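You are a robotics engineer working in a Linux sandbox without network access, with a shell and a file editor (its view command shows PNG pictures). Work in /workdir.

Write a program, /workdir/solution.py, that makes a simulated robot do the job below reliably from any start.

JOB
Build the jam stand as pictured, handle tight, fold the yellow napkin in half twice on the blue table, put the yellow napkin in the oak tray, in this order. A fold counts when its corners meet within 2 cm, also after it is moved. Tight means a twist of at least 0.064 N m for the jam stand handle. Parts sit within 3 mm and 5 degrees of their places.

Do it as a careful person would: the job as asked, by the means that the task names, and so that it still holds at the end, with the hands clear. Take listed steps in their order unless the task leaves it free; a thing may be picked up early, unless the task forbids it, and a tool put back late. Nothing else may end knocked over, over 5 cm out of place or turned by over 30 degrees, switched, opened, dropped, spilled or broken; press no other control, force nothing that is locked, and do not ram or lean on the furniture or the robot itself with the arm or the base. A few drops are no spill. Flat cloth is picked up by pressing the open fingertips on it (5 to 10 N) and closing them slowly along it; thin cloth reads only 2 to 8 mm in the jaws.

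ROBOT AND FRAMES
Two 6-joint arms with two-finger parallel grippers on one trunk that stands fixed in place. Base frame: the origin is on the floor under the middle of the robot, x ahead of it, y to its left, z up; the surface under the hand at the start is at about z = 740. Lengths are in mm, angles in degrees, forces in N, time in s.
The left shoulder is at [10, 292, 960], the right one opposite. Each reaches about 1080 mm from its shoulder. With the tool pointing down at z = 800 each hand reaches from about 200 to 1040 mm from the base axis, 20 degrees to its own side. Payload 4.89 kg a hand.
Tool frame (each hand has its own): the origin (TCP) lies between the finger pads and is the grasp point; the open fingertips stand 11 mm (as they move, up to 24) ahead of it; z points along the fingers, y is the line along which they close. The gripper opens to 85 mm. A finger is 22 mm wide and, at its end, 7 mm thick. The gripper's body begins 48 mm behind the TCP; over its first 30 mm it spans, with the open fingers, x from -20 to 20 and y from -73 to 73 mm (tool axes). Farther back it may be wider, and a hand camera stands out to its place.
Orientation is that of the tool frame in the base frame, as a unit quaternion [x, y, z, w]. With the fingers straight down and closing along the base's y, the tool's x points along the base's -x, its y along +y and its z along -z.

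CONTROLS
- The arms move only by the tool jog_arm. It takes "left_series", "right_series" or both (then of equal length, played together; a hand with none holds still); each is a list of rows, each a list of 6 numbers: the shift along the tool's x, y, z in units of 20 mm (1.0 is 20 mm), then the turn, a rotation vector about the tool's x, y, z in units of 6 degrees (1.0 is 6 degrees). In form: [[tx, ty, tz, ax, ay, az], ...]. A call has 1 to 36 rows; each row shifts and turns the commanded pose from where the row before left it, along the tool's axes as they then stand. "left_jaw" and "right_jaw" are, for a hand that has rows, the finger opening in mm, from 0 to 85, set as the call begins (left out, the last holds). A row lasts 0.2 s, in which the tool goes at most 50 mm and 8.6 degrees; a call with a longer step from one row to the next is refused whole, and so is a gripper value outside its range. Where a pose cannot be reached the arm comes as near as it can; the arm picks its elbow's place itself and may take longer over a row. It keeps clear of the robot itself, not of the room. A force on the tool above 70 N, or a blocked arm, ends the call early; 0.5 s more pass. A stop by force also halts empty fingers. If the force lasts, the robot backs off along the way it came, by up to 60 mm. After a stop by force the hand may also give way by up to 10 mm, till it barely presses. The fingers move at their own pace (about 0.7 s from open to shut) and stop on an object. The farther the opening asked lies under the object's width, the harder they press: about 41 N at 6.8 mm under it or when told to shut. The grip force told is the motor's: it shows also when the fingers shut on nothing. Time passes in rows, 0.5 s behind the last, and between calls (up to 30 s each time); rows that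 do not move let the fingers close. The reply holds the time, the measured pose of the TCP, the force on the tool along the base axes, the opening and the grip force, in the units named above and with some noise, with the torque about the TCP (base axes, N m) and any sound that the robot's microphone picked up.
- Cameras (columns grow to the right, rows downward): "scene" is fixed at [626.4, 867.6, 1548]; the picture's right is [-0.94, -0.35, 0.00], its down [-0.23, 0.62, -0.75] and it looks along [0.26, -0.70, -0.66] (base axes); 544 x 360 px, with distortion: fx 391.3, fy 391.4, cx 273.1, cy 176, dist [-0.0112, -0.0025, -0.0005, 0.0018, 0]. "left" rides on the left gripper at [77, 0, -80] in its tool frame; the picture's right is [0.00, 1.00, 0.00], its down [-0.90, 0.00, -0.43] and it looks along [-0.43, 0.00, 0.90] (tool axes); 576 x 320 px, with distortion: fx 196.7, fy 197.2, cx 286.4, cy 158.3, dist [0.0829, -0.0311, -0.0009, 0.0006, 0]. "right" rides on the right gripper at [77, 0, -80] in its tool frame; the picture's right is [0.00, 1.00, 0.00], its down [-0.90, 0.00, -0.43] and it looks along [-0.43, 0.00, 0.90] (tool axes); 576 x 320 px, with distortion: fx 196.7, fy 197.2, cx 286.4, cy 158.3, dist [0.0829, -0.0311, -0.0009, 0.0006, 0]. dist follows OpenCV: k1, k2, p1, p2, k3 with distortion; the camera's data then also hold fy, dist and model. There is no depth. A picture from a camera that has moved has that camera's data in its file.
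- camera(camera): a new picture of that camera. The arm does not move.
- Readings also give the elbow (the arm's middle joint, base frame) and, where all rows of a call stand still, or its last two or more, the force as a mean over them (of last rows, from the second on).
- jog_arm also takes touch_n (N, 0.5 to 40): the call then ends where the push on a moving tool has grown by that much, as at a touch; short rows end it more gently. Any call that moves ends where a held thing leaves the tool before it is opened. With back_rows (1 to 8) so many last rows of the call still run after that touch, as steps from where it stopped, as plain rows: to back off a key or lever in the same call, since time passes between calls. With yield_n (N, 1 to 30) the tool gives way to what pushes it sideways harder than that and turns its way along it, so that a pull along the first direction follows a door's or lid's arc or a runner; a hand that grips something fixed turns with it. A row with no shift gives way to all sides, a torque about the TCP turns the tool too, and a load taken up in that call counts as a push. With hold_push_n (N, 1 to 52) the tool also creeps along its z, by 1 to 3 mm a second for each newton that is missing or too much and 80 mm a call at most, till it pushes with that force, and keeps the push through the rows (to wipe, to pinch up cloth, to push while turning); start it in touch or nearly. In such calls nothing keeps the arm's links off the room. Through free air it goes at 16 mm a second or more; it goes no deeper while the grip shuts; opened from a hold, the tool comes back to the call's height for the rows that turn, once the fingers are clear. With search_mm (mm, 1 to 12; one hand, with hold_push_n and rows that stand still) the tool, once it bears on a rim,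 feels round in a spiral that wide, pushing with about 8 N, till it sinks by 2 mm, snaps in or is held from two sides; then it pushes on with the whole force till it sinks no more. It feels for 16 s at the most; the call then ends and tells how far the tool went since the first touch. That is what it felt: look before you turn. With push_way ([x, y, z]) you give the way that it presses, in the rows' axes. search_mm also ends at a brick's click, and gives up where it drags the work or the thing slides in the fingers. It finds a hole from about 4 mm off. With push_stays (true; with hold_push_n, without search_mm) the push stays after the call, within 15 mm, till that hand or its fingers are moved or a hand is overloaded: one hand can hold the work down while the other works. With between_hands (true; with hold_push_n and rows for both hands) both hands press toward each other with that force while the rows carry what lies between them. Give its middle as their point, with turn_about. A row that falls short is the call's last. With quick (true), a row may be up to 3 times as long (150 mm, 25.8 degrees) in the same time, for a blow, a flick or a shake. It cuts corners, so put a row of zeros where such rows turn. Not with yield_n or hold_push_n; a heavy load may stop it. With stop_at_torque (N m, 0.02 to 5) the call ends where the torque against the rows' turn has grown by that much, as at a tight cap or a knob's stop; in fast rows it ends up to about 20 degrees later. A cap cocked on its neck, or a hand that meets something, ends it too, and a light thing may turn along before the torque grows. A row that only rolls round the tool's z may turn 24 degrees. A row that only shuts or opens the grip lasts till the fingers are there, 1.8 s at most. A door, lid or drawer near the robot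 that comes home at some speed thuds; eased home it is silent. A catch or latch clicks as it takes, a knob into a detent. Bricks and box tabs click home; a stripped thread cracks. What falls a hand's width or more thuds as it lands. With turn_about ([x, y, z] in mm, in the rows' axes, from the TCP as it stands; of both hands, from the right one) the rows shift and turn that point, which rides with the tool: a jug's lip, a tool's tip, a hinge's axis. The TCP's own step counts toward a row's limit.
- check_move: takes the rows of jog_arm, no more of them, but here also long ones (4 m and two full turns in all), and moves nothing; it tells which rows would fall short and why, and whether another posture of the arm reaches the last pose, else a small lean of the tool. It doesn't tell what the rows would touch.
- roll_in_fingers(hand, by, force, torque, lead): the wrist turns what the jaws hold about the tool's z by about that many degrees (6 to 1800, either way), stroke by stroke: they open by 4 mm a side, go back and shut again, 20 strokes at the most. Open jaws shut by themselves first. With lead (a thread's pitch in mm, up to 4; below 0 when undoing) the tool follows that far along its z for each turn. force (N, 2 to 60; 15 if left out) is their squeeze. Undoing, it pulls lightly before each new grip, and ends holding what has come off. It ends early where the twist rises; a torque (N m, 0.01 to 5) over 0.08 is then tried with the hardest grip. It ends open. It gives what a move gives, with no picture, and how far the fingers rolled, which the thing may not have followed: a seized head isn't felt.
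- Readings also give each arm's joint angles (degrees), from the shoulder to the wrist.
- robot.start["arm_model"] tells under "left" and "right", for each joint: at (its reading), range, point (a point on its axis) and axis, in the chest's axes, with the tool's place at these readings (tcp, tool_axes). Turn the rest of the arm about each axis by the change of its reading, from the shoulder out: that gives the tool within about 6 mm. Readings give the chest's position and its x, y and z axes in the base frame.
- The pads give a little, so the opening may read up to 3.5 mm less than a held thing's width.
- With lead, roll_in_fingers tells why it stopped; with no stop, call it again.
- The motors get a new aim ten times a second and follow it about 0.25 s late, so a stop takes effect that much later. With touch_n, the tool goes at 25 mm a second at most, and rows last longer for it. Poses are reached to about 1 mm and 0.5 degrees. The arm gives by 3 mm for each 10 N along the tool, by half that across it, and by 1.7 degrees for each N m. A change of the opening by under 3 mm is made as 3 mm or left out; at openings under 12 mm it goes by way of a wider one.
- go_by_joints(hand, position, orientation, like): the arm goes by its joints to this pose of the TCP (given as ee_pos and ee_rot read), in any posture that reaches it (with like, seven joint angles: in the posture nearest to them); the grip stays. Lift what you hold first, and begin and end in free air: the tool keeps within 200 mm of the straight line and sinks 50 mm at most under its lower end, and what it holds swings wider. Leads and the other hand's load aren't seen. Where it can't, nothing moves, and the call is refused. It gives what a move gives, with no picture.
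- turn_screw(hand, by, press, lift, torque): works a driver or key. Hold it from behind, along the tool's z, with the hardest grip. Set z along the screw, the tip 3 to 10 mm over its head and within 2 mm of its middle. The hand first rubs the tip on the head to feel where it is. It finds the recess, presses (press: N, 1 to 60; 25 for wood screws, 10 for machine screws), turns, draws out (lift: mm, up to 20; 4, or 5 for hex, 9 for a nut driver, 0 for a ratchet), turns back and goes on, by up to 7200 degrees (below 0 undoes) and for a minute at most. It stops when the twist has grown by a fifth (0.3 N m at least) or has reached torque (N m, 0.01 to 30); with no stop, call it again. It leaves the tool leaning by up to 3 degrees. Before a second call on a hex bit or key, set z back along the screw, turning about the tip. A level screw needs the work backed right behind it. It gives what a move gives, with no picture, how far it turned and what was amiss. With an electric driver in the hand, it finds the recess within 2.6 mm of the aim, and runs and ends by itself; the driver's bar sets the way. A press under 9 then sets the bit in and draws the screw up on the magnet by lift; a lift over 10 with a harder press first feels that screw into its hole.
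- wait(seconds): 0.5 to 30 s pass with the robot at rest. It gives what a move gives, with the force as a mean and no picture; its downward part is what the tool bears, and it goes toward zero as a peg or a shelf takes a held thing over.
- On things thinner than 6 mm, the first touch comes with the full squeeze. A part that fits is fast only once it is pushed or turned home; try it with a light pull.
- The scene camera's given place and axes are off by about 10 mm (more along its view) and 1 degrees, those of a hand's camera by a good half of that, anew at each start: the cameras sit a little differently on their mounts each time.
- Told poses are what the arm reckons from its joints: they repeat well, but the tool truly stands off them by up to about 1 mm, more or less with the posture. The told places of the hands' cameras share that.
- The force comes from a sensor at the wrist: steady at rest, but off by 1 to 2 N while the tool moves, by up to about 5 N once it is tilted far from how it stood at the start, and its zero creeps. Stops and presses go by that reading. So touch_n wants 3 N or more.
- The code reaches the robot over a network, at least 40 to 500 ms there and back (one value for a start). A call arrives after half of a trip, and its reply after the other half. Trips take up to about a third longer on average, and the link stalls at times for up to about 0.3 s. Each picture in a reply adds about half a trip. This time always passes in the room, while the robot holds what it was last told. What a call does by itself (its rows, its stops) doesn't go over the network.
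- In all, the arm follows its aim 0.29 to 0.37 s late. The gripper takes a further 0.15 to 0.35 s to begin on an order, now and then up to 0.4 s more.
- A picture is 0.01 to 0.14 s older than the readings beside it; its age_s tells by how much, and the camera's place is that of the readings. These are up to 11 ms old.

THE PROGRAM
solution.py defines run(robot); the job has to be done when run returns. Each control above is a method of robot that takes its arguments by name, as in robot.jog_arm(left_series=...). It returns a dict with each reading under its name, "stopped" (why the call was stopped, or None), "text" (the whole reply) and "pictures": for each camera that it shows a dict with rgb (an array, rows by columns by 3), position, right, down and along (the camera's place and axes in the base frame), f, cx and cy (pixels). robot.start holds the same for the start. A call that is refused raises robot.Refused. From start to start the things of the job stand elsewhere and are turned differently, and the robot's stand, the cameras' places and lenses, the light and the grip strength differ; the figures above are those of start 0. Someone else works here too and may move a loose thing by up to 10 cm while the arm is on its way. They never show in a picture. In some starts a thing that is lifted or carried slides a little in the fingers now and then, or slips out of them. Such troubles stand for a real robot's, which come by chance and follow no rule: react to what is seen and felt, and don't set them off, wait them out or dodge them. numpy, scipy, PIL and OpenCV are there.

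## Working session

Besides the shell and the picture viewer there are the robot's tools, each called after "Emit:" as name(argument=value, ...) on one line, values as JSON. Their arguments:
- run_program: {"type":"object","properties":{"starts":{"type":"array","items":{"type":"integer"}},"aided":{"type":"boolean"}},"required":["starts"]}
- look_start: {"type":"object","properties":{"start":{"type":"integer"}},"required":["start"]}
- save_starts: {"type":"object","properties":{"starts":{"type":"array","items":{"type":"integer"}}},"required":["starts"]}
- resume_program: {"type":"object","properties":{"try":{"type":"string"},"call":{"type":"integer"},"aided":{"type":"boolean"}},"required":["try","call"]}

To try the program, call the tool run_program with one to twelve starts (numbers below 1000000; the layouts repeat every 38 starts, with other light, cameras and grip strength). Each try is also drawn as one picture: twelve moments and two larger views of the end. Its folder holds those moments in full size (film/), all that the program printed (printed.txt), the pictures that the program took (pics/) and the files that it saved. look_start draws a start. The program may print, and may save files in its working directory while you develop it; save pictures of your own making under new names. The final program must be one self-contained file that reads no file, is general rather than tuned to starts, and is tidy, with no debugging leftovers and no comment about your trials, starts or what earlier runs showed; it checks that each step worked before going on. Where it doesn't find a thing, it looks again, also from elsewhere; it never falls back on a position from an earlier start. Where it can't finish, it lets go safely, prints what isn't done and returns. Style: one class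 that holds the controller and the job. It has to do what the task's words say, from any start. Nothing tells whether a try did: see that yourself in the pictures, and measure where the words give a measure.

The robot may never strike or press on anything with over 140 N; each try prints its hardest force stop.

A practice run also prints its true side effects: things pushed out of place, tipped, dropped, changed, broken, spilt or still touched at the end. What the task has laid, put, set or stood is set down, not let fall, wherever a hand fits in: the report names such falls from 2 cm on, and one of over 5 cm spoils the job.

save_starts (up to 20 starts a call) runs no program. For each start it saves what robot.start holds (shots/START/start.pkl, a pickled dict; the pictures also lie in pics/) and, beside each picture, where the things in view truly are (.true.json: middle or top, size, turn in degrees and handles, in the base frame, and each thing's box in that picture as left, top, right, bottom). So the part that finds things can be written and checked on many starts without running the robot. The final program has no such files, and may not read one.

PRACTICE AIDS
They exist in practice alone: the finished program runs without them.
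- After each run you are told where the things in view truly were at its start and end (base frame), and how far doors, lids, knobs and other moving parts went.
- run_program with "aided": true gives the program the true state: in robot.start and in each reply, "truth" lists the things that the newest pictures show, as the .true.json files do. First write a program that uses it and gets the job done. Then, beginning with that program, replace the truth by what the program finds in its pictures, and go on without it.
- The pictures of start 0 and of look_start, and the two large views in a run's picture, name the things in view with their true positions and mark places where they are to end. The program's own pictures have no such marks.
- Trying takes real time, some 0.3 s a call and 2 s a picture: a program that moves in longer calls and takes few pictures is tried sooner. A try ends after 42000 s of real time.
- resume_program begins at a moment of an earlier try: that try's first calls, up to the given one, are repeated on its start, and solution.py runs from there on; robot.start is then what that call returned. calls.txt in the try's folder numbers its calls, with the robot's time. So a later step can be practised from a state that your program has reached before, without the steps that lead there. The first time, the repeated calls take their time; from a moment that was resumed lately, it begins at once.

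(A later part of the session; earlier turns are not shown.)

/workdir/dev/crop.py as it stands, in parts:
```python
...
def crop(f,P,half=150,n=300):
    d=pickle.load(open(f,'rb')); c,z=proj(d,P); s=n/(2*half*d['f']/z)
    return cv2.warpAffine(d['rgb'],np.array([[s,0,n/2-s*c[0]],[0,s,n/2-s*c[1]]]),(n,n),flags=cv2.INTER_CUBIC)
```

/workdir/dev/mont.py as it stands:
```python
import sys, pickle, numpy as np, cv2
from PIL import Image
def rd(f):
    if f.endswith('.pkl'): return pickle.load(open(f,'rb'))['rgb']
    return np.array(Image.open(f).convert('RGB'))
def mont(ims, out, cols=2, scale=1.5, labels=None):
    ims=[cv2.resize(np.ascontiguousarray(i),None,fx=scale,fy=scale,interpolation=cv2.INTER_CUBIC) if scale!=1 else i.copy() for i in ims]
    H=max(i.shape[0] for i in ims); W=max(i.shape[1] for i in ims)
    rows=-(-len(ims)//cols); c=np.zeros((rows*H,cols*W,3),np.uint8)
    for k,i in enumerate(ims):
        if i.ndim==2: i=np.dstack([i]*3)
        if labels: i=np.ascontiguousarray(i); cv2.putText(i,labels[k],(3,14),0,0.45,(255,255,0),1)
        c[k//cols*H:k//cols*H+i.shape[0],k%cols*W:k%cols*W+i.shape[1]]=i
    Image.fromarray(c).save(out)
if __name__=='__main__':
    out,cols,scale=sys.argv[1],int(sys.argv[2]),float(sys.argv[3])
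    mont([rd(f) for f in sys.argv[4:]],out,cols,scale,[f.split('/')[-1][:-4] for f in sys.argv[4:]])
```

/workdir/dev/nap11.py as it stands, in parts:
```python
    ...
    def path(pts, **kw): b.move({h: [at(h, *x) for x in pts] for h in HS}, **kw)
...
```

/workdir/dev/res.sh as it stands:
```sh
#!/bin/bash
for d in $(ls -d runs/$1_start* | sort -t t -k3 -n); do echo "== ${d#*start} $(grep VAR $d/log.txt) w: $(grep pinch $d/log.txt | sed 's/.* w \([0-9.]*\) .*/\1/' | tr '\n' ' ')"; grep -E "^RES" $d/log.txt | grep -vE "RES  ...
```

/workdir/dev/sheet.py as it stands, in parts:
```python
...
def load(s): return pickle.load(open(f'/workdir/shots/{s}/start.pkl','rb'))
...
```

Emit:
run_program(starts=[0,1,2,3,4,5,6,8,11,14], aided=true)

```text
start 0: the program ran to its end; ended at 130 s after 68 calls; force stops 0; side effects: none; picture: runs/017_start0/film.png
truly, at the start (base frame, mm): jam stand base middle [686.0, -294.0, 755.0], turned -94.0 degrees; marmalade pot middle [827.0, -198.0, 770.0], turned -97.0 degrees; jam pot lid middle [920.0, -272.0, 754.0], turned -82.0 degrees; raspberry jam pot middle [796.0, -308.0, 770.0], turned -99.0 degrees; jam pot lid middle [918.0, -349.0, 754.0], turned -91.0 degrees; jam spoon middle [822.0, -463.0, 804.0], turned -94.0 degrees; jam spoon middle [874.0, -467.0, 804.0], turned -94.0 degrees; jam stand handle middle [1033.0, -222.0, 751.0], turned -166.0 degrees; yellow napkin middle [835.0, 25.0, 741.0], its own corners [[637.0, 177.0, 741.0], [679.0, -172.0, 741.0], [1034.0, -129.0, 741.0], [991.0, 221.0, 741.0]], 99% lying open; blue table top [960.0, 20.0, 740.0], turned -90.0 degrees; napkin tray top [903.0, 428.0, 745.0], turned -87.0 degrees; spoon block middle [848.0, -465.0, 751.0],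 turned -94.0 degrees
truly, at the end (base frame, mm): jam stand base middle [686.0, -294.0, 755.0], turned -94.0 degrees; marmalade pot middle [827.0, -198.0, 770.0], turned -97.0 degrees; jam pot lid middle [920.0, -272.0, 754.0], turned -82.0 degrees; raspberry jam pot middle [796.0, -308.0, 770.0], turned -99.0 degrees; jam pot lid middle [918.0, -349.0, 754.0], turned -91.0 degrees; jam spoon middle [822.0, -463.0, 804.0], turned -94.0 degrees; jam spoon middle [874.0, -467.0, 804.0], turned -94.0 degrees; jam stand handle middle [1033.0, -222.0, 751.0], turned -166.0 degrees; yellow napkin middle [893.0, 439.0, 748.0], its own corners [[964.0, 522.0, 747.0], [1001.0, 507.0, 746.0], [1002.0, 508.0, 746.0], [963.0, 524.0, 746.0]], 27% lying open; blue table top [960.0, 20.0, 740.0], turned -90.0 degrees; napkin tray top [903.0, 430.0, 745.0], turned -86.0 degrees; oak tray middle [903.0, 430.0, 757.0], turned -86.0 degrees; leaflet middle [1162.0, 207.0, 873.0], turned -92.0 degrees; toast rack middle [1210.0, 520.0, 800.0], turned -78.0 degrees; spoon block middle [848.0, -465.0, 751.0], turned -94.0 degrees

start 1: the program ran to its end; ended at 122 s after 68 calls; force stops 0; side effects: none; picture: runs/017_start1/film.png
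truly, at the start (base frame, mm): jam stand base middle [704.0, -285.0, 755.0], turned -93.0 degrees; marmalade pot middle [822.0, -205.0, 770.0], turned -96.0 degrees; jam pot lid middle [928.0, -221.0, 754.0], turned -99.0 degrees; raspberry jam pot middle [800.0, -281.0, 770.0], turned -88.0 degrees; jam pot lid middle [888.0, -361.0, 754.0], turned -81.0 degrees; jam spoon middle [851.0, -464.0, 804.0], turned -98.0 degrees; jam spoon middle [903.0, -471.0, 804.0], turned -98.0 degrees; jam stand handle middle [1040.0, -272.0, 751.0], turned -144.0 degrees; yellow napkin middle [835.0, 25.0, 741.0], its own corners [[637.0, 177.0, 741.0], [679.0, -172.0, 741.0], [1034.0, -129.0, 741.0], [991.0, 221.0, 741.0]], 99% lying open; blue table top [960.0, 20.0, 740.0], turned -90.0 degrees; napkin tray top [812.0, 425.0, 745.0], turned -91.0 degrees
truly, at the end (base frame, mm): jam stand base middle [704.0, -285.0, 755.0], turned -93.0 degrees; marmalade pot middle [822.0, -205.0, 770.0], turned -96.0 degrees; jam pot lid middle [928.0, -221.0, 754.0], turned -99.0 degrees; raspberry jam pot middle [800.0, -281.0, 770.0], turned -88.0 degrees; jam pot lid middle [888.0, -361.0, 754.0], turned -81.0 degrees; jam spoon middle [851.0, -464.0, 804.0], turned -98.0 degrees; jam spoon middle [903.0, -471.0, 804.0], turned -98.0 degrees; jam stand handle middle [1040.0, -272.0, 751.0], turned -144.0 degrees; yellow napkin middle [807.0, 434.0, 748.0], its own corners [[892.0, 518.0, 747.0], [904.0, 504.0, 746.0], [904.0, 506.0, 747.0], [893.0, 520.0, 746.0]], 26% lying open; blue table top [960.0, 20.0, 740.0], turned -90.0 degrees; napkin tray top [812.0, 425.0, 745.0], turned -91.0 degrees; oak tray middle [812.0, 425.0, 757.0], turned -91.0 degrees; spoon block middle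 [877.0, -468.0, 751.0], turned -98.0 degrees

start 2: the program ran to its end; ended at 135 s after 68 calls; force stops 0; side effects: none; picture: runs/017_start2/film.png
truly, at the start (base frame, mm): jam stand base middle [679.0, -274.0, 755.0], turned -85.0 degrees; marmalade pot middle [789.0, -224.0, 770.0], turned -117.0 degrees; jam pot lid middle [887.0, -236.0, 754.0], turned -77.0 degrees; raspberry jam pot middle [793.0, -317.0, 770.0], turned -100.0 degrees; jam pot lid middle [891.0, -385.0, 754.0], turned -96.0 degrees; jam spoon middle [757.0, -424.0, 804.0], turned -90.0 degrees; jam spoon middle [809.0, -424.0, 804.0], turned -90.0 degrees; jam stand handle middle [1080.0, -227.0, 751.0], turned -142.0 degrees; yellow napkin middle [835.0, 25.0, 741.0], its own corners [[637.0, 177.0, 741.0], [679.0, -172.0, 741.0], [1034.0, -129.0, 741.0], [991.0, 221.0, 741.0]], 99% lying open; blue table top [960.0, 20.0, 740.0], turned -90.0 degrees; napkin tray top [921.0, 396.0, 745.0], turned -102.0 degrees; oak tray middle [921.0, 396.0, 757.0], turned -102.0 degrees; spoon block middle [783.0, -424.0, 751.0], turned -90.0 degrees
truly, at the end (base frame, mm): jam stand base middle [659.0, -364.0, 755.0], turned -81.0 degrees; marmalade pot middle [789.0, -224.0, 770.0], turned -117.0 degrees; jam pot lid middle [887.0, -236.0, 754.0], turned -77.0 degrees; raspberry jam pot middle [793.0, -317.0, 770.0], turned -100.0 degrees; jam pot lid middle [891.0, -385.0, 754.0], turned -96.0 degrees; jam spoon middle [757.0, -424.0, 804.0], turned -90.0 degrees; jam spoon middle [809.0, -424.0, 804.0], turned -90.0 degrees; jam stand handle middle [1080.0, -227.0, 751.0], turned -142.0 degrees; yellow napkin middle [940.0, 420.0, 749.0], its own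 corners [[1018.0, 498.0, 748.0], [1015.0, 488.0, 746.0], [1053.0, 479.0, 747.0], [1019.0, 498.0, 746.0]], 27% lying open; blue table top [960.0, 20.0, 740.0], turned -90.0 degrees; napkin tray top [942.0, 435.0, 745.0], turned -107.0 degrees; oak tray middle [942.0, 435.0, 757.0], turned -107.0 degrees; spoon block middle [783.0, -424.0, 751.0], turned -90.0 degrees; toast rack middle [1210.0, 520.0, 800.0], turned -78.0 degrees; leaflet middle [1196.0, 99.0, 873.0], turned -91.0 degrees

start 3: the program ran to its end; ended at 117 s after 65 calls; force stops 0; side effects: none; picture: runs/017_start3/film.png
truly, at the start (base frame, mm): jam stand base middle [684.0, -273.0, 755.0], turned -89.0 degrees; marmalade pot middle [793.0, -251.0, 770.0], turned -86.0 degrees; jam pot lid middle [913.0, -189.0, 754.0], turned -73.0 degrees; raspberry jam pot middle [804.0, -328.0, 770.0], turned -84.0 degrees; jam pot lid middle [835.0, -411.0, 754.0], turned -102.0 degrees; jam spoon middle [703.0, -433.0, 804.0], turned -91.0 degrees; jam spoon middle [755.0, -433.0, 804.0], turned -91.0 degrees; jam stand handle middle [1019.0, -276.0, 751.0], turned 164.0 degrees; yellow napkin middle [835.0, 25.0, 741.0], its own corners [[637.0, 177.0, 741.0], [679.0, -172.0, 741.0], [1034.0, -129.0, 741.0], [991.0, 221.0, 741.0]], 99% lying open; blue table top [960.0, 20.0, 740.0], turned -90.0 degrees; napkin tray top [939.0, 374.0, 745.0], turned -91.0 degrees; spoon block middle [729.0, -433.0, 751.0], turned -91.0 degrees; oak tray middle [939.0, 374.0, 757.0], turned -91.0 degrees
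truly, at the end (base frame, mm): jam stand base middle [684.0, -273.0, 755.0], turned -89.0 degrees; marmalade pot middle [793.0, -251.0, 770.0], turned -86.0 degrees; jam pot lid middle [913.0, -189.0, 754.0], turned -73.0 degrees; raspberry jam pot middle [804.0, -328.0, 770.0], turned -84.0 degrees; jam pot lid middle [835.0, -411.0, 754.0], turned -102.0 degrees; jam spoon middle [703.0, -433.0, 804.0], turned -91.0 degrees; jam spoon middle [755.0, -433.0, 804.0], turned -91.0 degrees; jam stand handle middle [1019.0, -276.0, 751.0], turned 164.0 degrees; yellow napkin middle [950.0, 382.0, 749.0], its own corners [[1015.0, 470.0, 754.0], [1014.0, 468.0, 746.0], [1024.0, 472.0, 748.0], [1015.0, 472.0, 753.0]], 24% lying open; blue table top [960.0, 20.0, 740.0], turned -90.0 degrees; napkin tray top [940.0, 376.0, 745.0], turned -91.0 degrees; oak tray middle [940.0, 376.0, 757.0], turned -91.0 degrees; spoon block middle [729.0, -433.0, 751.0], turned -91.0 degrees; toast rack middle [1210.0, 520.0, 800.0], turned -78.0 degrees; leaflet middle [1202.0, 169.0, 873.0], turned -91.0 degrees

start 4: the program ran to its end; ended at 138 s after 68 calls; force stops 0; side effects: none; picture: runs/017_start4/film.png
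truly, at the start (base frame, mm): jam stand base middle [682.0, -297.0, 755.0], turned -92.0 degrees; marmalade pot middle [806.0, -239.0, 770.0], turned -96.0 degrees; jam pot lid middle [882.0, -289.0, 754.0], turned -87.0 degrees; raspberry jam pot middle [808.0, -329.0, 770.0], turned -89.0 degrees; jam pot lid middle [963.0, -352.0, 754.0], turned -106.0 degrees; jam spoon middle [852.0, -455.0, 804.0], turned -90.0 degrees; jam spoon middle [904.0, -455.0, 804.0], turned -90.0 degrees; jam stand handle middle [955.0, -234.0, 751.0], turned -169.0 degrees; yellow napkin middle [835.0, 25.0, 741.0], its own corners [[637.0, 177.0, 741.0], [679.0, -172.0, 741.0], [1034.0, -129.0, 741.0], [991.0, 221.0, 741.0]], 99% lying open; blue table top [960.0, 20.0, 740.0], turned -90.0 degrees; napkin tray top [763.0, 411.0, 745.0], turned -86.0 degrees; spoon block middle [878.0, -455.0, 751.0], turned -90.0 degrees; oak tray middle [763.0, 411.0, 757.0], turned -86.0 degrees
truly, at the end (base frame, mm): jam stand base middle [682.0, -297.0, 755.0], turned -92.0 degrees; marmalade pot middle [806.0, -239.0, 770.0], turned -96.0 degrees; jam pot lid middle [882.0, -289.0, 754.0], turned -87.0 degrees; raspberry jam pot middle [808.0, -329.0, 770.0], turned -89.0 degrees; jam pot lid middle [963.0, -352.0, 754.0], turned -106.0 degrees; jam spoon middle [852.0, -455.0, 804.0], turned -90.0 degrees; jam spoon middle [904.0, -455.0, 804.0], turned -90.0 degrees; jam stand handle middle [955.0, -234.0, 751.0], turned -169.0 degrees; yellow napkin middle [759.0, 429.0, 752.0], its own corners [[839.0, 499.0, 747.0], [825.0, 495.0, 755.0], [841.0, 490.0, 750.0], [841.0, 501.0, 746.0]], 21% lying open; blue table top [960.0, 20.0, 740.0], turned -90.0 degrees; napkin tray top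 [763.0, 411.0, 745.0], turned -86.0 degrees; oak tray middle [763.0, 411.0, 757.0], turned -86.0 degrees; spoon block middle [878.0, -455.0, 751.0], turned -90.0 degrees

start 5: the program ran to its end; ended at 155 s after 68 calls; force stops 0; side effects: none; picture: runs/017_start5/film.png
truly, at the start (base frame, mm): jam stand base middle [687.0, -299.0, 755.0], turned -86.0 degrees; marmalade pot middle [802.0, -210.0, 770.0], turned -85.0 degrees; jam pot lid middle [884.0, -252.0, 754.0], turned -100.0 degrees; raspberry jam pot middle [806.0, -311.0, 770.0], turned -87.0 degrees; jam pot lid middle [926.0, -402.0, 754.0], turned -114.0 degrees; jam spoon middle [739.0, -436.0, 804.0], turned -93.0 degrees; jam spoon middle [790.0, -438.0, 804.0], turned -93.0 degrees; jam stand handle middle [1002.0, -214.0, 751.0], turned -139.0 degrees; yellow napkin middle [835.0, 25.0, 741.0], its own corners [[637.0, 177.0, 741.0], [679.0, -172.0, 741.0], [1034.0, -129.0, 741.0], [991.0, 221.0, 741.0]], 99% lying open; blue table top [960.0, 20.0, 740.0], turned -90.0 degrees; napkin tray top [890.0, 406.0, 745.0], turned -66.0 degrees; spoon block middle [765.0, -437.0, 751.0], turned -93.0 degrees
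truly, at the end (base frame, mm): jam stand base middle [687.0, -299.0, 755.0], turned -86.0 degrees; marmalade pot middle [802.0, -210.0, 770.0], turned -85.0 degrees; jam pot lid middle [884.0, -252.0, 754.0], turned -100.0 degrees; raspberry jam pot middle [806.0, -311.0, 770.0], turned -87.0 degrees; jam pot lid middle [926.0, -402.0, 754.0], turned -114.0 degrees; jam spoon middle [739.0, -436.0, 804.0], turned -93.0 degrees; jam spoon middle [790.0, -438.0, 804.0], turned -93.0 degrees; jam stand handle middle [1002.0, -214.0, 751.0], turned -139.0 degrees; yellow napkin middle [867.0, 406.0, 749.0], its own corners [[907.0, 508.0, 752.0], [898.0, 491.0, 746.0], [913.0, 492.0, 746.0], [908.0, 508.0, 750.0]], 25% lying open; blue table top [960.0, 20.0, 740.0], turned -90.0 degrees; napkin tray top [890.0, 406.0, 745.0], turned -66.0 degrees; oak tray middle [890.0, 406.0, 757.0], turned -66.0 degrees; spoon block middle [765.0, -437.0, 751.0], turned -93.0 degrees; toast rack middle [1210.0, 520.0, 800.0], turned -78.0 degrees

start 6: the program ran to its end; ended at 140 s after 68 calls; force stops 0; side effects: none; picture: runs/017_start6/film.png
truly, at the start (base frame, mm): jam stand base middle [672.0, -300.0, 755.0], turned -87.0 degrees; marmalade pot middle [865.0, -198.0, 770.0], turned -96.0 degrees; jam pot lid middle [889.0, -283.0, 754.0], turned -86.0 degrees; raspberry jam pot middle [804.0, -333.0, 770.0], turned -88.0 degrees; jam pot lid middle [920.0, -392.0, 754.0], turned -95.0 degrees; jam spoon middle [791.0, -435.0, 804.0], turned -95.0 degrees; jam spoon middle [843.0, -440.0, 804.0], turned -95.0 degrees; jam stand handle middle [978.0, -275.0, 751.0], turned -163.0 degrees; yellow napkin middle [835.0, 25.0, 741.0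], its own corners [[637.0, 177.0, 741.0], [679.0, -172.0, 741.0], [1034.0, -129.0, 741.0], [991.0, 221.0, 741.0]], 99% lying open; blue table top [960.0, 20.0, 740.0], turned -90.0 degrees; napkin tray top [904.0, 417.0, 745.0], turned -74.0 degrees; spoon block middle [817.0, -438.0, 751.0], turned -95.0 degrees
truly, at the end (base frame, mm): jam stand base middle [672.0, -300.0, 755.0], turned -87.0 degrees; marmalade pot middle [865.0, -198.0, 770.0], turned -96.0 degrees; jam pot lid middle [889.0, -283.0, 754.0], turned -86.0 degrees; raspberry jam pot middle [804.0, -333.0, 770.0], turned -88.0 degrees; jam pot lid middle [920.0, -392.0, 754.0], turned -95.0 degrees; jam spoon middle [791.0, -435.0, 804.0], turned -95.0 degrees; jam spoon middle [843.0, -440.0, 804.0], turned -95.0 degrees; jam stand handle middle [978.0, -275.0, 751.0], turned -163.0 degrees; yellow napkin middle [860.0, 416.0, 757.0], its own corners [[931.0, 518.0, 756.0], [956.0, 529.0, 746.0], [953.0, 508.0, 746.0], [706.0, 427.0, 741.0]], 27% lying open; blue table top [960.0, 20.0, 740.0], turned -90.0 degrees; napkin tray top [904.0, 417.0, 745.0], turned -74.0 degrees; oak tray middle [904.0, 417.0, 757.0], turned -74.0 degrees; toast rack middle [1210.0, 520.0, 800.0], turned -78.0 degrees; spoon block middle [817.0, -438.0, 751.0], turned -95.0 degrees

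start 8: the program ran to its end; ended at 132 s after 68 calls; force stops 0; side effects: none; picture: runs/017_start8/film.png
truly, at the start (base frame, mm): jam stand base middle [673.0, -339.0, 755.0], turned -94.0 degrees; marmalade pot middle [803.0, -200.0, 770.0], turned -80.0 degrees; jam pot lid middle [854.0, -296.0, 754.0], turned -84.0 degrees; raspberry jam pot middle [774.0, -337.0, 770.0], turned -84.0 degrees; jam pot lid middle [942.0, -409.0, 754.0], turned -97.0 degrees; jam spoon middle [779.0, -446.0, 804.0], turned -89.0 degrees; jam spoon middle [831.0, -445.0, 804.0], turned -89.0 degrees; jam stand handle middle [963.0, -209.0, 751.0], turned 178.0 degrees; yellow napkin middle [835.0, 25.0, 741.0], its own corners [[637.0, 177.0, 741.0], [679.0, -172.0, 741.0], [1034.0, -129.0, 741.0], [991.0, 221.0, 741.0]], 99% lying open; blue table top [960.0, 20.0, 740.0], turned -90.0 degrees; napkin tray top [955.0, 385.0, 745.0], turned -91.0 degrees; spoon block middle [805.0, -446.0, 751.0], turned -89.0 degrees
truly, at the end (base frame, mm): jam stand base middle [673.0, -339.0, 755.0], turned -94.0 degrees; marmalade pot middle [803.0, -200.0, 770.0], turned -80.0 degrees; jam pot lid middle [854.0, -296.0, 754.0], turned -84.0 degrees; raspberry jam pot middle [774.0, -337.0, 770.0], turned -84.0 degrees; jam pot lid middle [942.0, -409.0, 754.0], turned -97.0 degrees; jam spoon middle [779.0, -446.0, 804.0], turned -89.0 degrees; jam spoon middle [831.0, -445.0, 804.0], turned -89.0 degrees; jam stand handle middle [963.0, -209.0, 751.0], turned 178.0 degrees; yellow napkin middle [959.0, 383.0, 749.0], its own corners [[1035.0, 473.0, 748.0], [1054.0, 446.0, 746.0], [1055.0, 446.0, 749.0], [1035.0, 476.0, 747.0]], 25% lying open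; blue table top [960.0, 20.0, 740.0], turned -90.0 degrees; napkin tray top [955.0, 386.0, 745.0], turned -91.0 degrees; oak tray middle [955.0, 386.0, 757.0], turned -91.0 degrees; toast rack middle [1210.0, 520.0, 800.0], turned -78.0 degrees; leaflet middle [1204.0, 140.0, 873.0], turned -90.0 degrees; spoon block middle [805.0, -446.0, 751.0], turned -89.0 degrees

start 11: the program ran to its end; ended at 125 s after 68 calls; force stops 0; side effects: none; picture: runs/017_start11/film.png
truly, at the start (base frame, mm): jam stand base middle [690.0, -272.0, 755.0], turned -93.0 degrees; marmalade pot middle [802.0, -249.0, 770.0], turned -91.0 degrees; jam pot lid middle [879.0, -261.0, 754.0], turned -98.0 degrees; raspberry jam pot middle [794.0, -324.0, 770.0], turned -94.0 degrees; jam pot lid middle [919.0, -349.0, 754.0], turned -99.0 degrees; jam spoon middle [717.0, -423.0, 804.0], turned -80.0 degrees; jam spoon middle [768.0, -414.0, 804.0], turned -80.0 degrees; jam stand handle middle [952.0, -220.0, 751.0], turned -175.0 degrees; yellow napkin middle [835.0, 25.0, 741.0], its own corners [[637.0, 177.0, 741.0], [679.0, -172.0, 741.0], [1034.0, -129.0, 741.0], [991.0, 221.0, 741.0]], 99% lying open; blue table top [960.0, 20.0, 740.0], turned -90.0 degrees; napkin tray top [847.0, 379.0, 745.0], turned -83.0 degrees; spoon block middle [743.0, -419.0, 751.0], turned -80.0 degrees; oak tray middle [847.0, 379.0, 757.0], turned -83.0 degrees
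truly, at the end (base frame, mm): jam stand base middle [690.0, -272.0, 755.0], turned -93.0 degrees; marmalade pot middle [802.0, -249.0, 770.0], turned -91.0 degrees; jam pot lid middle [879.0, -261.0, 754.0], turned -98.0 degrees; raspberry jam pot middle [794.0, -324.0, 770.0], turned -94.0 degrees; jam pot lid middle [919.0, -349.0, 754.0], turned -99.0 degrees; jam spoon middle [717.0, -423.0, 804.0], turned -80.0 degrees; jam spoon middle [768.0, -414.0, 804.0], turned -80.0 degrees; jam stand handle middle [952.0, -220.0, 751.0], turned -175.0 degrees; yellow napkin middle [839.0, 390.0, 748.0], its own corners [[913.0, 481.0, 747.0], [925.0, 476.0, 746.0], [928.0, 472.0, 748.0], [913.0, 484.0, 746.0]], 26% lying open; blue table top [960.0, 20.0, 740.0], turned -90.0 degrees; napkin tray top [847.0, 379.0, 745.0], turned -83.0 degrees; oak tray middle [847.0, 379.0, 757.0], turned -83.0 degrees; spoon block middle [743.0, -419.0, 751.0], turned -80.0 degrees; toast rack middle [1210.0, 520.0, 800.0], turned -78.0 degrees

start 14: the program ran to its end; ended at 139 s after 68 calls; force stops 0; side effects: none; picture: runs/017_start14/film.png
truly, at the start (base frame, mm): jam stand base middle [679.0, -344.0, 755.0], turned -82.0 degrees; marmalade pot middle [793.0, -217.0, 770.0], turned -98.0 degrees; jam pot lid middle [948.0, -251.0, 754.0], turned -58.0 degrees; raspberry jam pot middle [788.0, -316.0, 770.0], turned -92.0 degrees; jam pot lid middle [950.0, -341.0, 754.0], turned -105.0 degrees; jam spoon middle [873.0, -445.0, 804.0], turned -107.0 degrees; jam spoon middle [922.0, -460.0, 804.0], turned -107.0 degrees; jam stand handle middle [1070.0, -228.0, 751.0], turned -163.0 degrees; yellow napkin middle [835.0, 25.0, 741.0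], its own corners [[637.0, 177.0, 741.0], [679.0, -172.0, 741.0], [1034.0, -129.0, 741.0], [991.0, 221.0, 741.0]], 99% lying open; blue table top [960.0, 20.0, 740.0], turned -90.0 degrees; napkin tray top [941.0, 431.0, 745.0], turned -82.0 degrees
truly, at the end (base frame, mm): jam stand base middle [679.0, -344.0, 755.0], turned -82.0 degrees; marmalade pot middle [793.0, -217.0, 770.0], turned -98.0 degrees; jam pot lid middle [948.0, -251.0, 754.0], turned -58.0 degrees; raspberry jam pot middle [788.0, -316.0, 770.0], turned -92.0 degrees; jam pot lid middle [950.0, -341.0, 754.0], turned -105.0 degrees; jam spoon middle [873.0, -445.0, 804.0], turned -107.0 degrees; jam spoon middle [922.0, -460.0, 804.0], turned -107.0 degrees; jam stand handle middle [1070.0, -228.0, 751.0], turned -163.0 degrees; yellow napkin middle [942.0, 444.0, 748.0], its own corners [[1002.0, 546.0, 747.0], [1019.0, 535.0, 746.0], [1019.0, 535.0, 747.0], [1001.0, 549.0, 746.0]], 27% lying open; blue table top [960.0, 20.0, 740.0], turned -90.0 degrees; napkin tray top [947.0, 445.0, 745.0], turned -81.0 degrees; oak tray middle [947.0, 445.0, 757.0], turned -81.0 degrees; toast rack middle [1210.0, 520.0, 800.0], turned -78.0 degrees; leaflet middle [1204.0, 140.0, 873.0], turned -90.0 degrees; spoon block middle [897.0, -453.0, 751.0], turned -107.0 degrees
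```

```bash
cd /workdir; dev/res.sh 017 'open|shut' | cut -c1-130; grep -h "RES in\|^lean" runs/017_*/log.txt | head -30
```

```text
== 0 VAR (19, {}, {}) w: 2.4 2.1 2.1 2.7 
fold1 360 C[586 -156 733] A[-1 360 5] B[-1 2 7] D[-1 358 4] top 761 0.50
laid2 28 C[586 200 763] A[-2 0 -26] B[0 -7 0] D[-3 -2 -27] top 767 0.22
half 47 C[607 241 741] A[-21 -39 -2] B[0 -4 0] D[-22 -41 -3] top 759 0.25
fold2 44 C[602 240 741] A[-16 -38 -2] B[4 -2 0] D[-17 -40 -3] top 765 0.26
open3 44 C[602 240 741] A[-16 -38 -2] B[4 -2 0] D[-17 -40 -3] top 765 0.26
shut3 44 C[598 242 743] A[-12 -40 7] B[4 -3 -1] D[-13 -41 7] top 766 0.26
laid4 43 C[1001 501 764] A[-40 6 7] B[-2 -1 -8] D[-42 7 7] top 771 0.27
tray 42 C[1002 508 746] A[-38 14 1] B[-1 -1 0] D[-39 16 0] top 762 0.27
in [84. 83. 1.2]
== 1 VAR (16, {}, {'tilt': 0}) w: 2.0 2.0 2.0 2.8 
fold1 360 C[587 -155 738] A[0 360 2] B[1 1 3] D[0 358 1] top 762 0.50
laid2 25 C[587 200 762] A[-4 -5 -23] B[0 -7 0] D[-4 -6 -24] top 768 0.24
half 17 C[591 209 743] A[-7 -13 -4] B[2 -4 -2] D[-8 -15 -4] top 763 0.25
fold2 18 C[589 210 743] A[-5 -14 -3] B[3 -2 -3] D[-6 -16 -4] top 767 0.25
open3 18 C[589 210 743] A[-5 -14 -3] B[3 -2 -3] D[-6 -16 -4] top 767 0.25
shut3 16 C[587 210 750] A[-3 -14 0] B[3 -2 -2] D[-4 -16 0] top 767 0.25
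laid4 16 C[903 489 769] A[-13 1 4] B[-2 1 -4] D[-14 2 6] top 775 0.24
tray 19 C[904 506 747] A[-12 12 0] B[0 -2 -1] D[-11 14 -1] top 763 0.26
in [84.7 88.5 1.5]
== 2 VAR (22, {}, {'tilt': 45}) w: 1.6 2.4 2.0 3.2 
fold1 360 C[584 -154 731] A[-1 360 4] B[-2 2 7] D[-1 358 3] top 761 0.49
laid2 27 C[584 202 764] A[-6 -3 -25] B[-2 -8 0] D[-6 -4 -26] top 764 0.22
half 15 C[591 205 742] A[-11 -5 -6] B[-4 -2 4] D[-11 -7 -7] top 770 0.22
fold2 19 C[587 216 741] A[-7 -15 -3] B[0 -12 -2] D[-7 -17 -4] top 769 0.24
open3 35 C[592 219 763] A[-11 -18 -25] B[2 -1 -24] D[-11 -20 -26] top 795 0.26
shut3 37 C[584 233 741] A[-6 -33 10] B[1 -6 -8] D[-4 -36 9] top 764 0.27
laid4 47 C[1031 457 747] A[-34 5 32] B[-18 7 12] D[-34 5 32] top 780 0.25
tray 40 C[1053 479 747] A[-35 19 1] B[-38 9 -1] D[-34 19 -1] top 773 0.27
in [83.3 114.6 1.7]
== 3 VAR (19, {'seq': 0}, {'q': 24}) w: 1.9 2.4 1.9 2.9 
fold1 360 C[587 -155 733] A[-2 360 5] B[-1 1 7] D[-2 358 4] top 763 0.50
laid2 30 C[586 199 763] A[-5 -6 -27] B[0 -7 0] D[-5 -8 -28] top 769 0.23
fold2 30 C[588 221 740] A[-7 -27 -4] B[-1 -14 0] D[-7 -29 -5] top 766 0.25
open3 33 C[590 225 740] A[-9 -31 0] B[-1 -10 -1] D[-9 -32 -1] top 766 0.25
shut3 37 C[583 228 744] A[-3 -34 8] B[2 -3 -3] D[-3 -36 8] top 767 0.26
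laid4 29 C[1008 466 763] A[-4 -15 16] B[-2 -2 -9] D[-5 -14 17] top 780 0.23
tray 11 C[1024 472 748] A[-9 -2 6] B[-10 -4 -2] D[-9 0 5] top 770 0.24
in [76.3 97.8 5.2]
== 4 VAR (19, {'seq': 2}, {'g': 58}) w: 2.4 2.4 2.0 4.1 
fold1 360 C[586 -155 732] A[-1 360 6] B[-2 2 8] D[-1 358 5] top 761 0.50
laid2 30 C[586 202 764] A[-2 -3 -29] B[0 -7 0] D[-3 -4 -30] top 765 0.22
half 30 C[583 202 764] A[-2 -5 -28] B[0 -7 0] D[-2 -6 -29] top 764 0.24
fold2 19 C[569 201 741] A[10 -5 -5] B[2 -10 11] D[10 -7 -6] top 769 0.25
open3 35 C[596 198 768] A[-17 -2 -30] B[-14 -7 -16] D[-17 -3 -31] top 786 0.25
shut3 14 C[584 192 751] A[-3 4 0] B[-1 -10 1] D[-2 3 -1] top 767 0.25
laid4 15 C[829 483 772] A[3 3 2] B[-10 -1 1] D[4 3 2] top 779 0.19
tray 19 C[841 490 750] A[-2 9 -3] B[-16 5 5] D[0 11 -4] top 776 0.21
in [79.3 79.9 4.5]
== 5 VAR (19, {'back': 12}, {'hl': 85}) w: 2.4 2.4 2.0 2.4 
fold1 360 C[587 -155 732] A[-1 360 6] B[-2 2 8] D[-1 359 5] top 764 0.50
laid2 32 C[588 196 764] A[-3 3 -31] B[-1 -7 -1] D[-3 2 -32] top 766 0.22
half 58 C[618 248 741] A[-32 -47 -1] B[0 -1 0] D[-32 -48 -2] top 767 0.24
fold2 56 C[609 250 742] A[-24 -49 -3] B[0 -1 -1] D[-24 -50 -4] top 779 0.26
open3 56 C[609 250 742] A[-24 -49 -3] B[0 -1 -1] D[-24 -50 -4] top 779 0.26
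shut3 56 C[603 250 742] A[-20 -50 8] B[1 0 -1] D[-20 -51 7] top 773 0.26
laid4 27 C[912 493 745] A[-2 3 23] B[-15 -2 0] D[-2 4 23] top 768 0.24
tray 20 C[913 492 746] A[-6 16 6] B[-15 -1 0] D[-5 16 4] top 767 0.25
in [53.2 78.9 3.5]
== 6 VAR (19, {'back': 0, 'inset': 22}, {'tilt': 15}) w: 2.0 2.5 2.0 2.0 
fold1 359 C[587 -155 735] A[-2 359 3] B[-1 1 6] D[-2 358 1] top 764 0.50
laid2 28 C[591 206 762] A[-8 -6 -25] B[-3 -5 1] D[-8 -7 -26] top 768 0.22
half 64 C[625 251 742] A[-38 -47 -1] B[-3 6 -1] D[-38 -48 -2] top 771 0.24
fold2 63 C[611 256 742] A[-24 -52 -1] B[-4 5 -1] D[-25 -54 -2] top 761 0.27
open3 63 C[611 256 742] A[-24 -52 -1] B[-4 5 -1] D[-25 -54 -2] top 761 0.27
shut3 64 C[609 256 742] A[-22 -53 8] B[-4 5 -1] D[-25 -55 -2] top 761 0.28
laid4 271 C[954 504 745] A[-16 -3 24] B[5 21 1] D[-248 -77 -4] top 792 0.27
tray 270 C[953 508 746] A[-22 10 10] B[3 21 0] D[-247 -81 -5] top 792 0.27
in [4.8 80.3 2.2]
== 8 VAR (19, {'peak': 90}, {'zf': 14}) w: 2.0 2.0 2.0 2.0 
fold1 361 C[586 -155 733] A[0 361 5] B[-1 2 7] D[0 359 4] top 761 0.50
laid2 28 C[586 202 764] A[-2 3 -26] B[-1 -8 0] D[-2 1 -27] top 765 0.23
half 32 C[605 229 742] A[-19 -23 -3] B[-12 -16 -2] D[-19 -25 -4] top 765 0.24
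fold2 28 C[599 227 742] A[-14 -22 -4] B[-9 -17 -2] D[-14 -24 -5] top 767 0.25
open3 66 C[617 221 792] A[-32 -16 -54] B[-1 -7 -5] D[-32 -18 -55] top 792 0.24
shut3 28 C[594 229 748] A[-9 -24 1] B[-1 -15 4] D[-9 -26 0] top 769 0.25
laid4 38 C[1047 445 755] A[-25 14 21] B[-3 0 -6] D[-25 15 21] top 777 0.25
tray 36 C[1055 446 749] A[-20 27 -1] B[-1 0 -3] D[-20 30 -2] top 776 0.25
in [88.4 76.8 2.5]
== 11 VAR (19, {'pitch': 0}, {'q': 12}) w: 2.3 2.3 2.0 3.2 
fold1 360 C[586 -156 732] A[-1 360 6] B[-2 1 8] D[-2 358 5] top 761 0.50
laid2 28 C[586 201 764] A[-4 -5 -26] B[-1 -8 0] D[-5 -6 -27] top 765 0.24
half 30 C[598 219 741] A[-16 -22 -2] B[-11 -13 -1] D[-17 -24 -3] top 764 0.26
fold2 20 C[591 211 744] A[-9 -14 -5] B[-4 -4 -3] D[-10 -16 -6] top 756 0.25
open3 20 C[591 211 744] A[-9 -14 -5] B[-4 -4 -3] D[-10 -16 -6] top 756 0.25
shut3 18 C[590 211 749] A[-8 -14 2] B[-3 -4 1] D[-8 -16 2] top 756 0.25
laid4 18 C[928 461 763] A[-14 4 8] B[-4 2 4] D[-15 5 9] top 772 0.24
tray 19 C[928 472 748] A[-15 9 -1] B[-3 4 -2] D[-15 12 -2] top 761 0.26
in [84.3 89.6 1.7]
== 14 VAR (19, {'slack': 8, 'zr': 753}, {}) w: 2.0 2.0 2.0 2.7 
fold1 360 C[587 -156 734] A[-2 360 4] B[-1 1 6] D[-2 358 3] top 765 0.50
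laid2 24 C[585 202 757] A[-5 -11 -19] B[0 -7 0] D[-5 -12 -20] top 767 0.25
half 23 C[588 208 740] A[-11 -16 -4] B[3 -1 0] D[-11 -18 -5] top 767 0.25
fold2 22 C[588 208 740] A[-11 -17 -4] B[2 -1 0] D[-11 -18 -5] top 762 0.25
open3 21 C[588 208 740] A[-12 -16 -1] B[2 -1 0] D[-11 -18 -2] top 762 0.25
shut3 21 C[587 209 748] A[-11 -17 4] B[1 -2 -3] D[-11 -18 3] top 761 0.26
laid4 20 C[1012 517 774] A[-17 3 3] B[0 0 0] D[-19 4 4] top 778 0.25
tray 23 C[1019 535 747] A[-17 11 0] B[0 0 -1] D[-18 14 -1] top 763 0.27
in [83.9 99.5 1.5]
lean 16 tray [903. 428. 745.] 3.0
RES in [84.  83.   1.2]
lean 0 tray [812. 425. 745.] -1.0
RES in [84.7 88.5  1.5]
lean 0 tray [847. 379. 745.] 7.0
RES in [84.3 89.6  1.7]
lean 22 tray [941. 431. 745.] 8.0
RES in [83.9 99.5  1.5]
lean 44 tray [921. 396. 745.] -12.0
RES in [ 83.3 114.6   1.7]
lean 24 tray [939. 374. 745.] -1.0
RES in [76.3 97.8  5.2]
lean 0 tray [763. 411. 745.] 4.0
RES in [79.3 79.9  4.5]
lean 0 tray [890. 406. 745.] 24.0
RES in [53.2 78.9  3.5]
lean 4 tray [904. 417. 745.] 16.0
RES in [ 4.8 80.3  2.2]
lean 32 tray [955. 385. 745.] -1.0
RES in [88.4 76.8  2.5]
```

```bash
cd /workdir; python3 - <<'E'
import sys,glob; sys.path.insert(0,'dev')
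from mont import *; from crop import crop
ims=[];lab=[]
for s in (0,1,2,3,4,5,6,8,11,14):
    f=glob.glob(f'runs/017_start{s}/p*_fold2.pkl')[0]; ims.append(crop(f,[670,115,745],130,300)); lab.append(f'{s} fold2')
for s in (0,1,2,3,4,5,6,8,11,14):
    f=glob.glob(f'runs/017_start{s}/p*_tray.pkl')[0]; d=pickle.load(open(f,'rb')); t=[x for x in d['truth'] if x['name']=='napkin tray'][0]; ims.append(crop(f,t['top'],190,300)); lab.append(f'{s} tray')
mont(ims,'view/a.png',5,1,lab)
E
```

```text
(no output)
```

View /workdir/view/a.png

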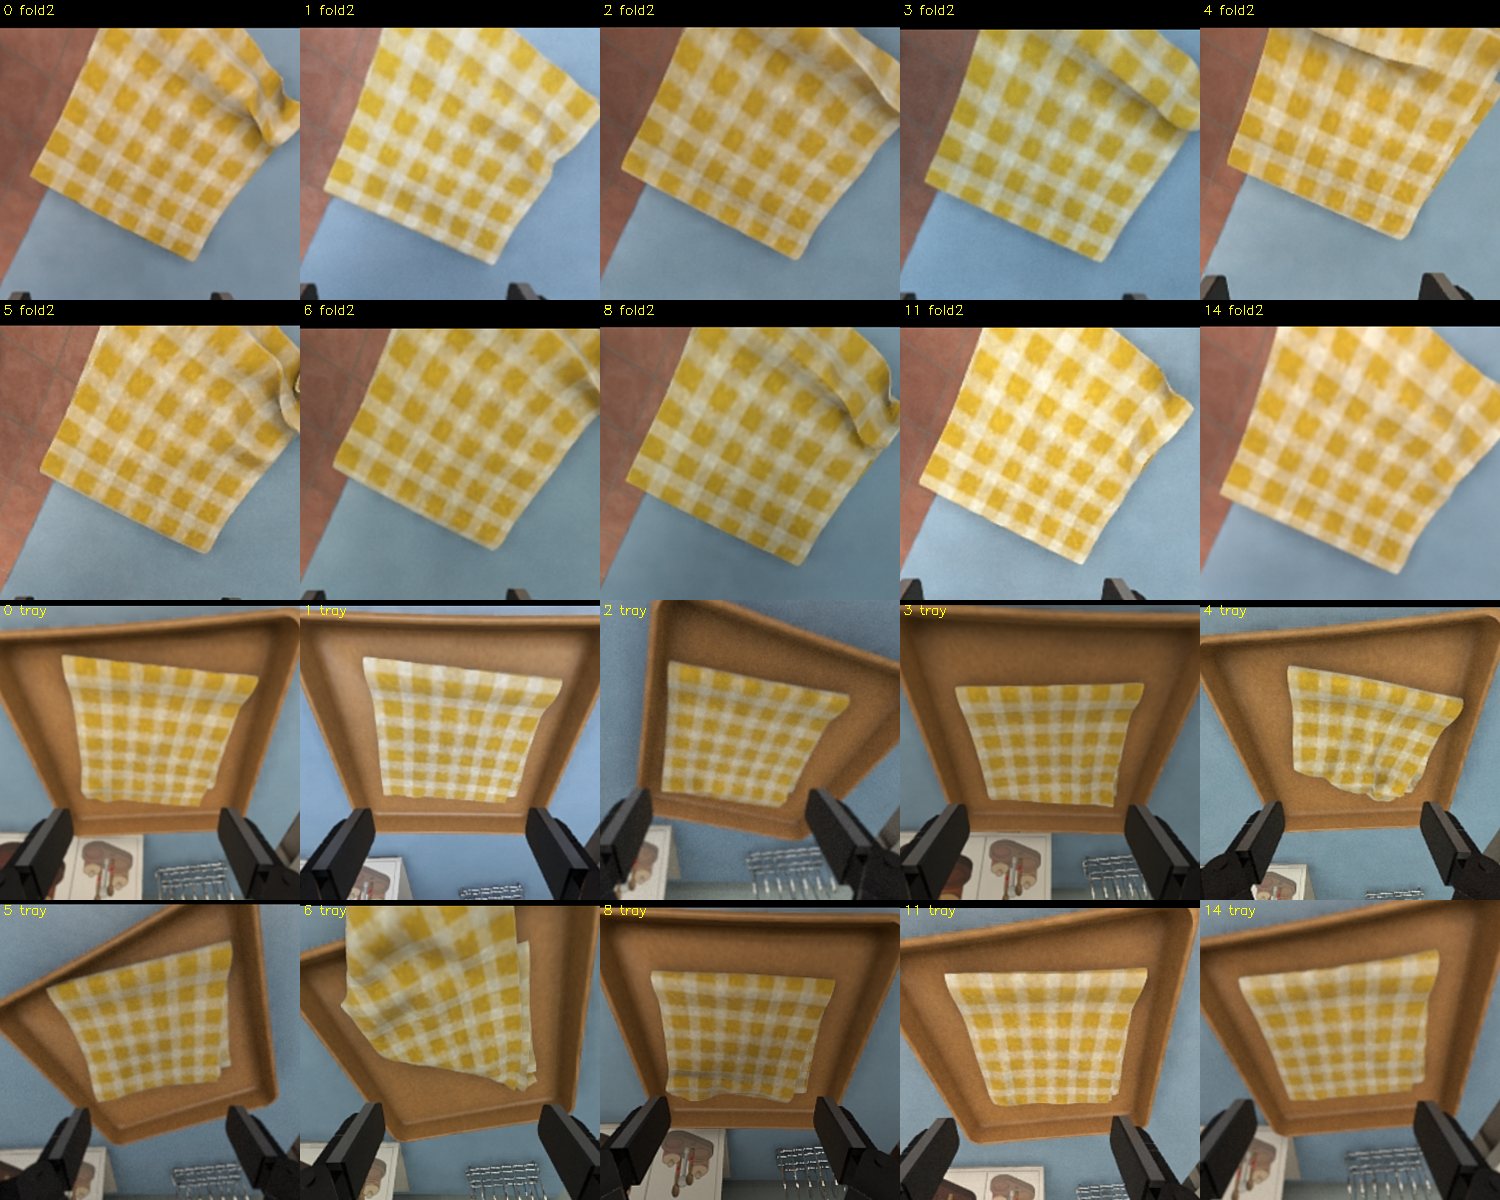

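```bash
cd /workdir; python3 - <<'E'
import sys,glob; sys.path.insert(0,'dev')
from mont import *
ims=[];lab=[]
for s in (0,5,1,14):
    for n in ('laid2','half','open3'):
        f=glob.glob(f'runs/017_start{s}/p*_{n}.pkl')[0]; ims.append(np.rot90(rd(f),3)[100:480]); lab.append(f'{s} {n}')
mont(ims,'view/a.png',6,1,lab)
E
ls runs/017_start0/film; grep -A12 "RES shut " runs/017_start0/log.txt | cut -c1-200
```

```text
00_0s.png
01_11s.png
02_22s.png
03_33s.png
04_46s.png
05_60s.png
06_65s.png
07_77s.png
08_90s.png
09_102s.png
10_118s.png
11_130s.png
RES shut   359  C[ 585 -155  750] A[  0 359 -12] B[0 1 0] D[  0 357 -13] top 760 0.50
L  err [-0.3 -0.4 -1.2] 0.5 t 90.3 [580.6, 180.8, 765.4] F [9.57, 1.36, -1.72] T [-0.02, -0.37, 0.01] w 2.1 40.8  
R  err [-1.8  1.  -1.8] 0.5 t 90.3 [741.7, 176.1, 775.0] F [-8.59, -1.07, 4.74] T [0.04, 0.3, 0.2] w 2.1 14.6  
NAP [[584.0, 200.0, 737.0], [586.0, 193.0, 763.0], [586.0, 200.0, 763.0], [583.0, 198.0, 736.0]] 767.0 0.22
RES laid2   28  C[586 200 763] A[ -2   0 -26] B[ 0 -7  0] D[ -3  -2 -27] top 767 0.22
L  err [ 4.3  0.5 -2. ] 1.0 t 93.2 [582.3, 181.5, 765.4] F [1.49, 0.67, -1.99] T [-0.06, -0.28, -0.02] w 14.1 0.1  
L  err [-4.6 -0.7  0.2] 0.4 t 95.7 [523.4, 180.3, 827.6] F [0.6, 0.1, -2.6] T [-0.02, -0.38, 0.07] w 14.1 0.0  
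NAP [[586.0, 202.0, 739.0], [607.0, 237.0, 741.0], [607.0, 241.0, 741.0], [585.0, 200.0, 738.0]] 759.0 0.25
RES half    47  C[607 241 741] A[-21 -39  -2] B[ 0 -4  0] D[-22 -41  -3] top 759 0.25
R  err [-0.8 -0.5 -2. ] 0.2 t 98.0 [744.2, 174.9, 773.0] F [0.1, -0.5, 1.59] T [0.06, 0.03, 0.0] w 21.9 0.1  
R  err [-1.2 -0.4 -1.8] 0.2 t 100.6 [703.8, 115.0, 873.2] F [-0.2, -0.5, 0.1] T [0.07, -0.02, -0.01] w 21.9 0.0  
R  err [-1.3 -1.2 -1.7] 0.3 t 102.4 [668.7, 58.8, 898.3] F [0.2, -0.4, -0.1] T [0.06, 0.03, -0.01] w 84.9 0.1  
NAP [[586.0, 202.0, 739.0], [606.0, 238.0, 741.0], [602.0, 240.0, 741.0], [585.0, 200.0, 738.0]] 765.0 0.26
```

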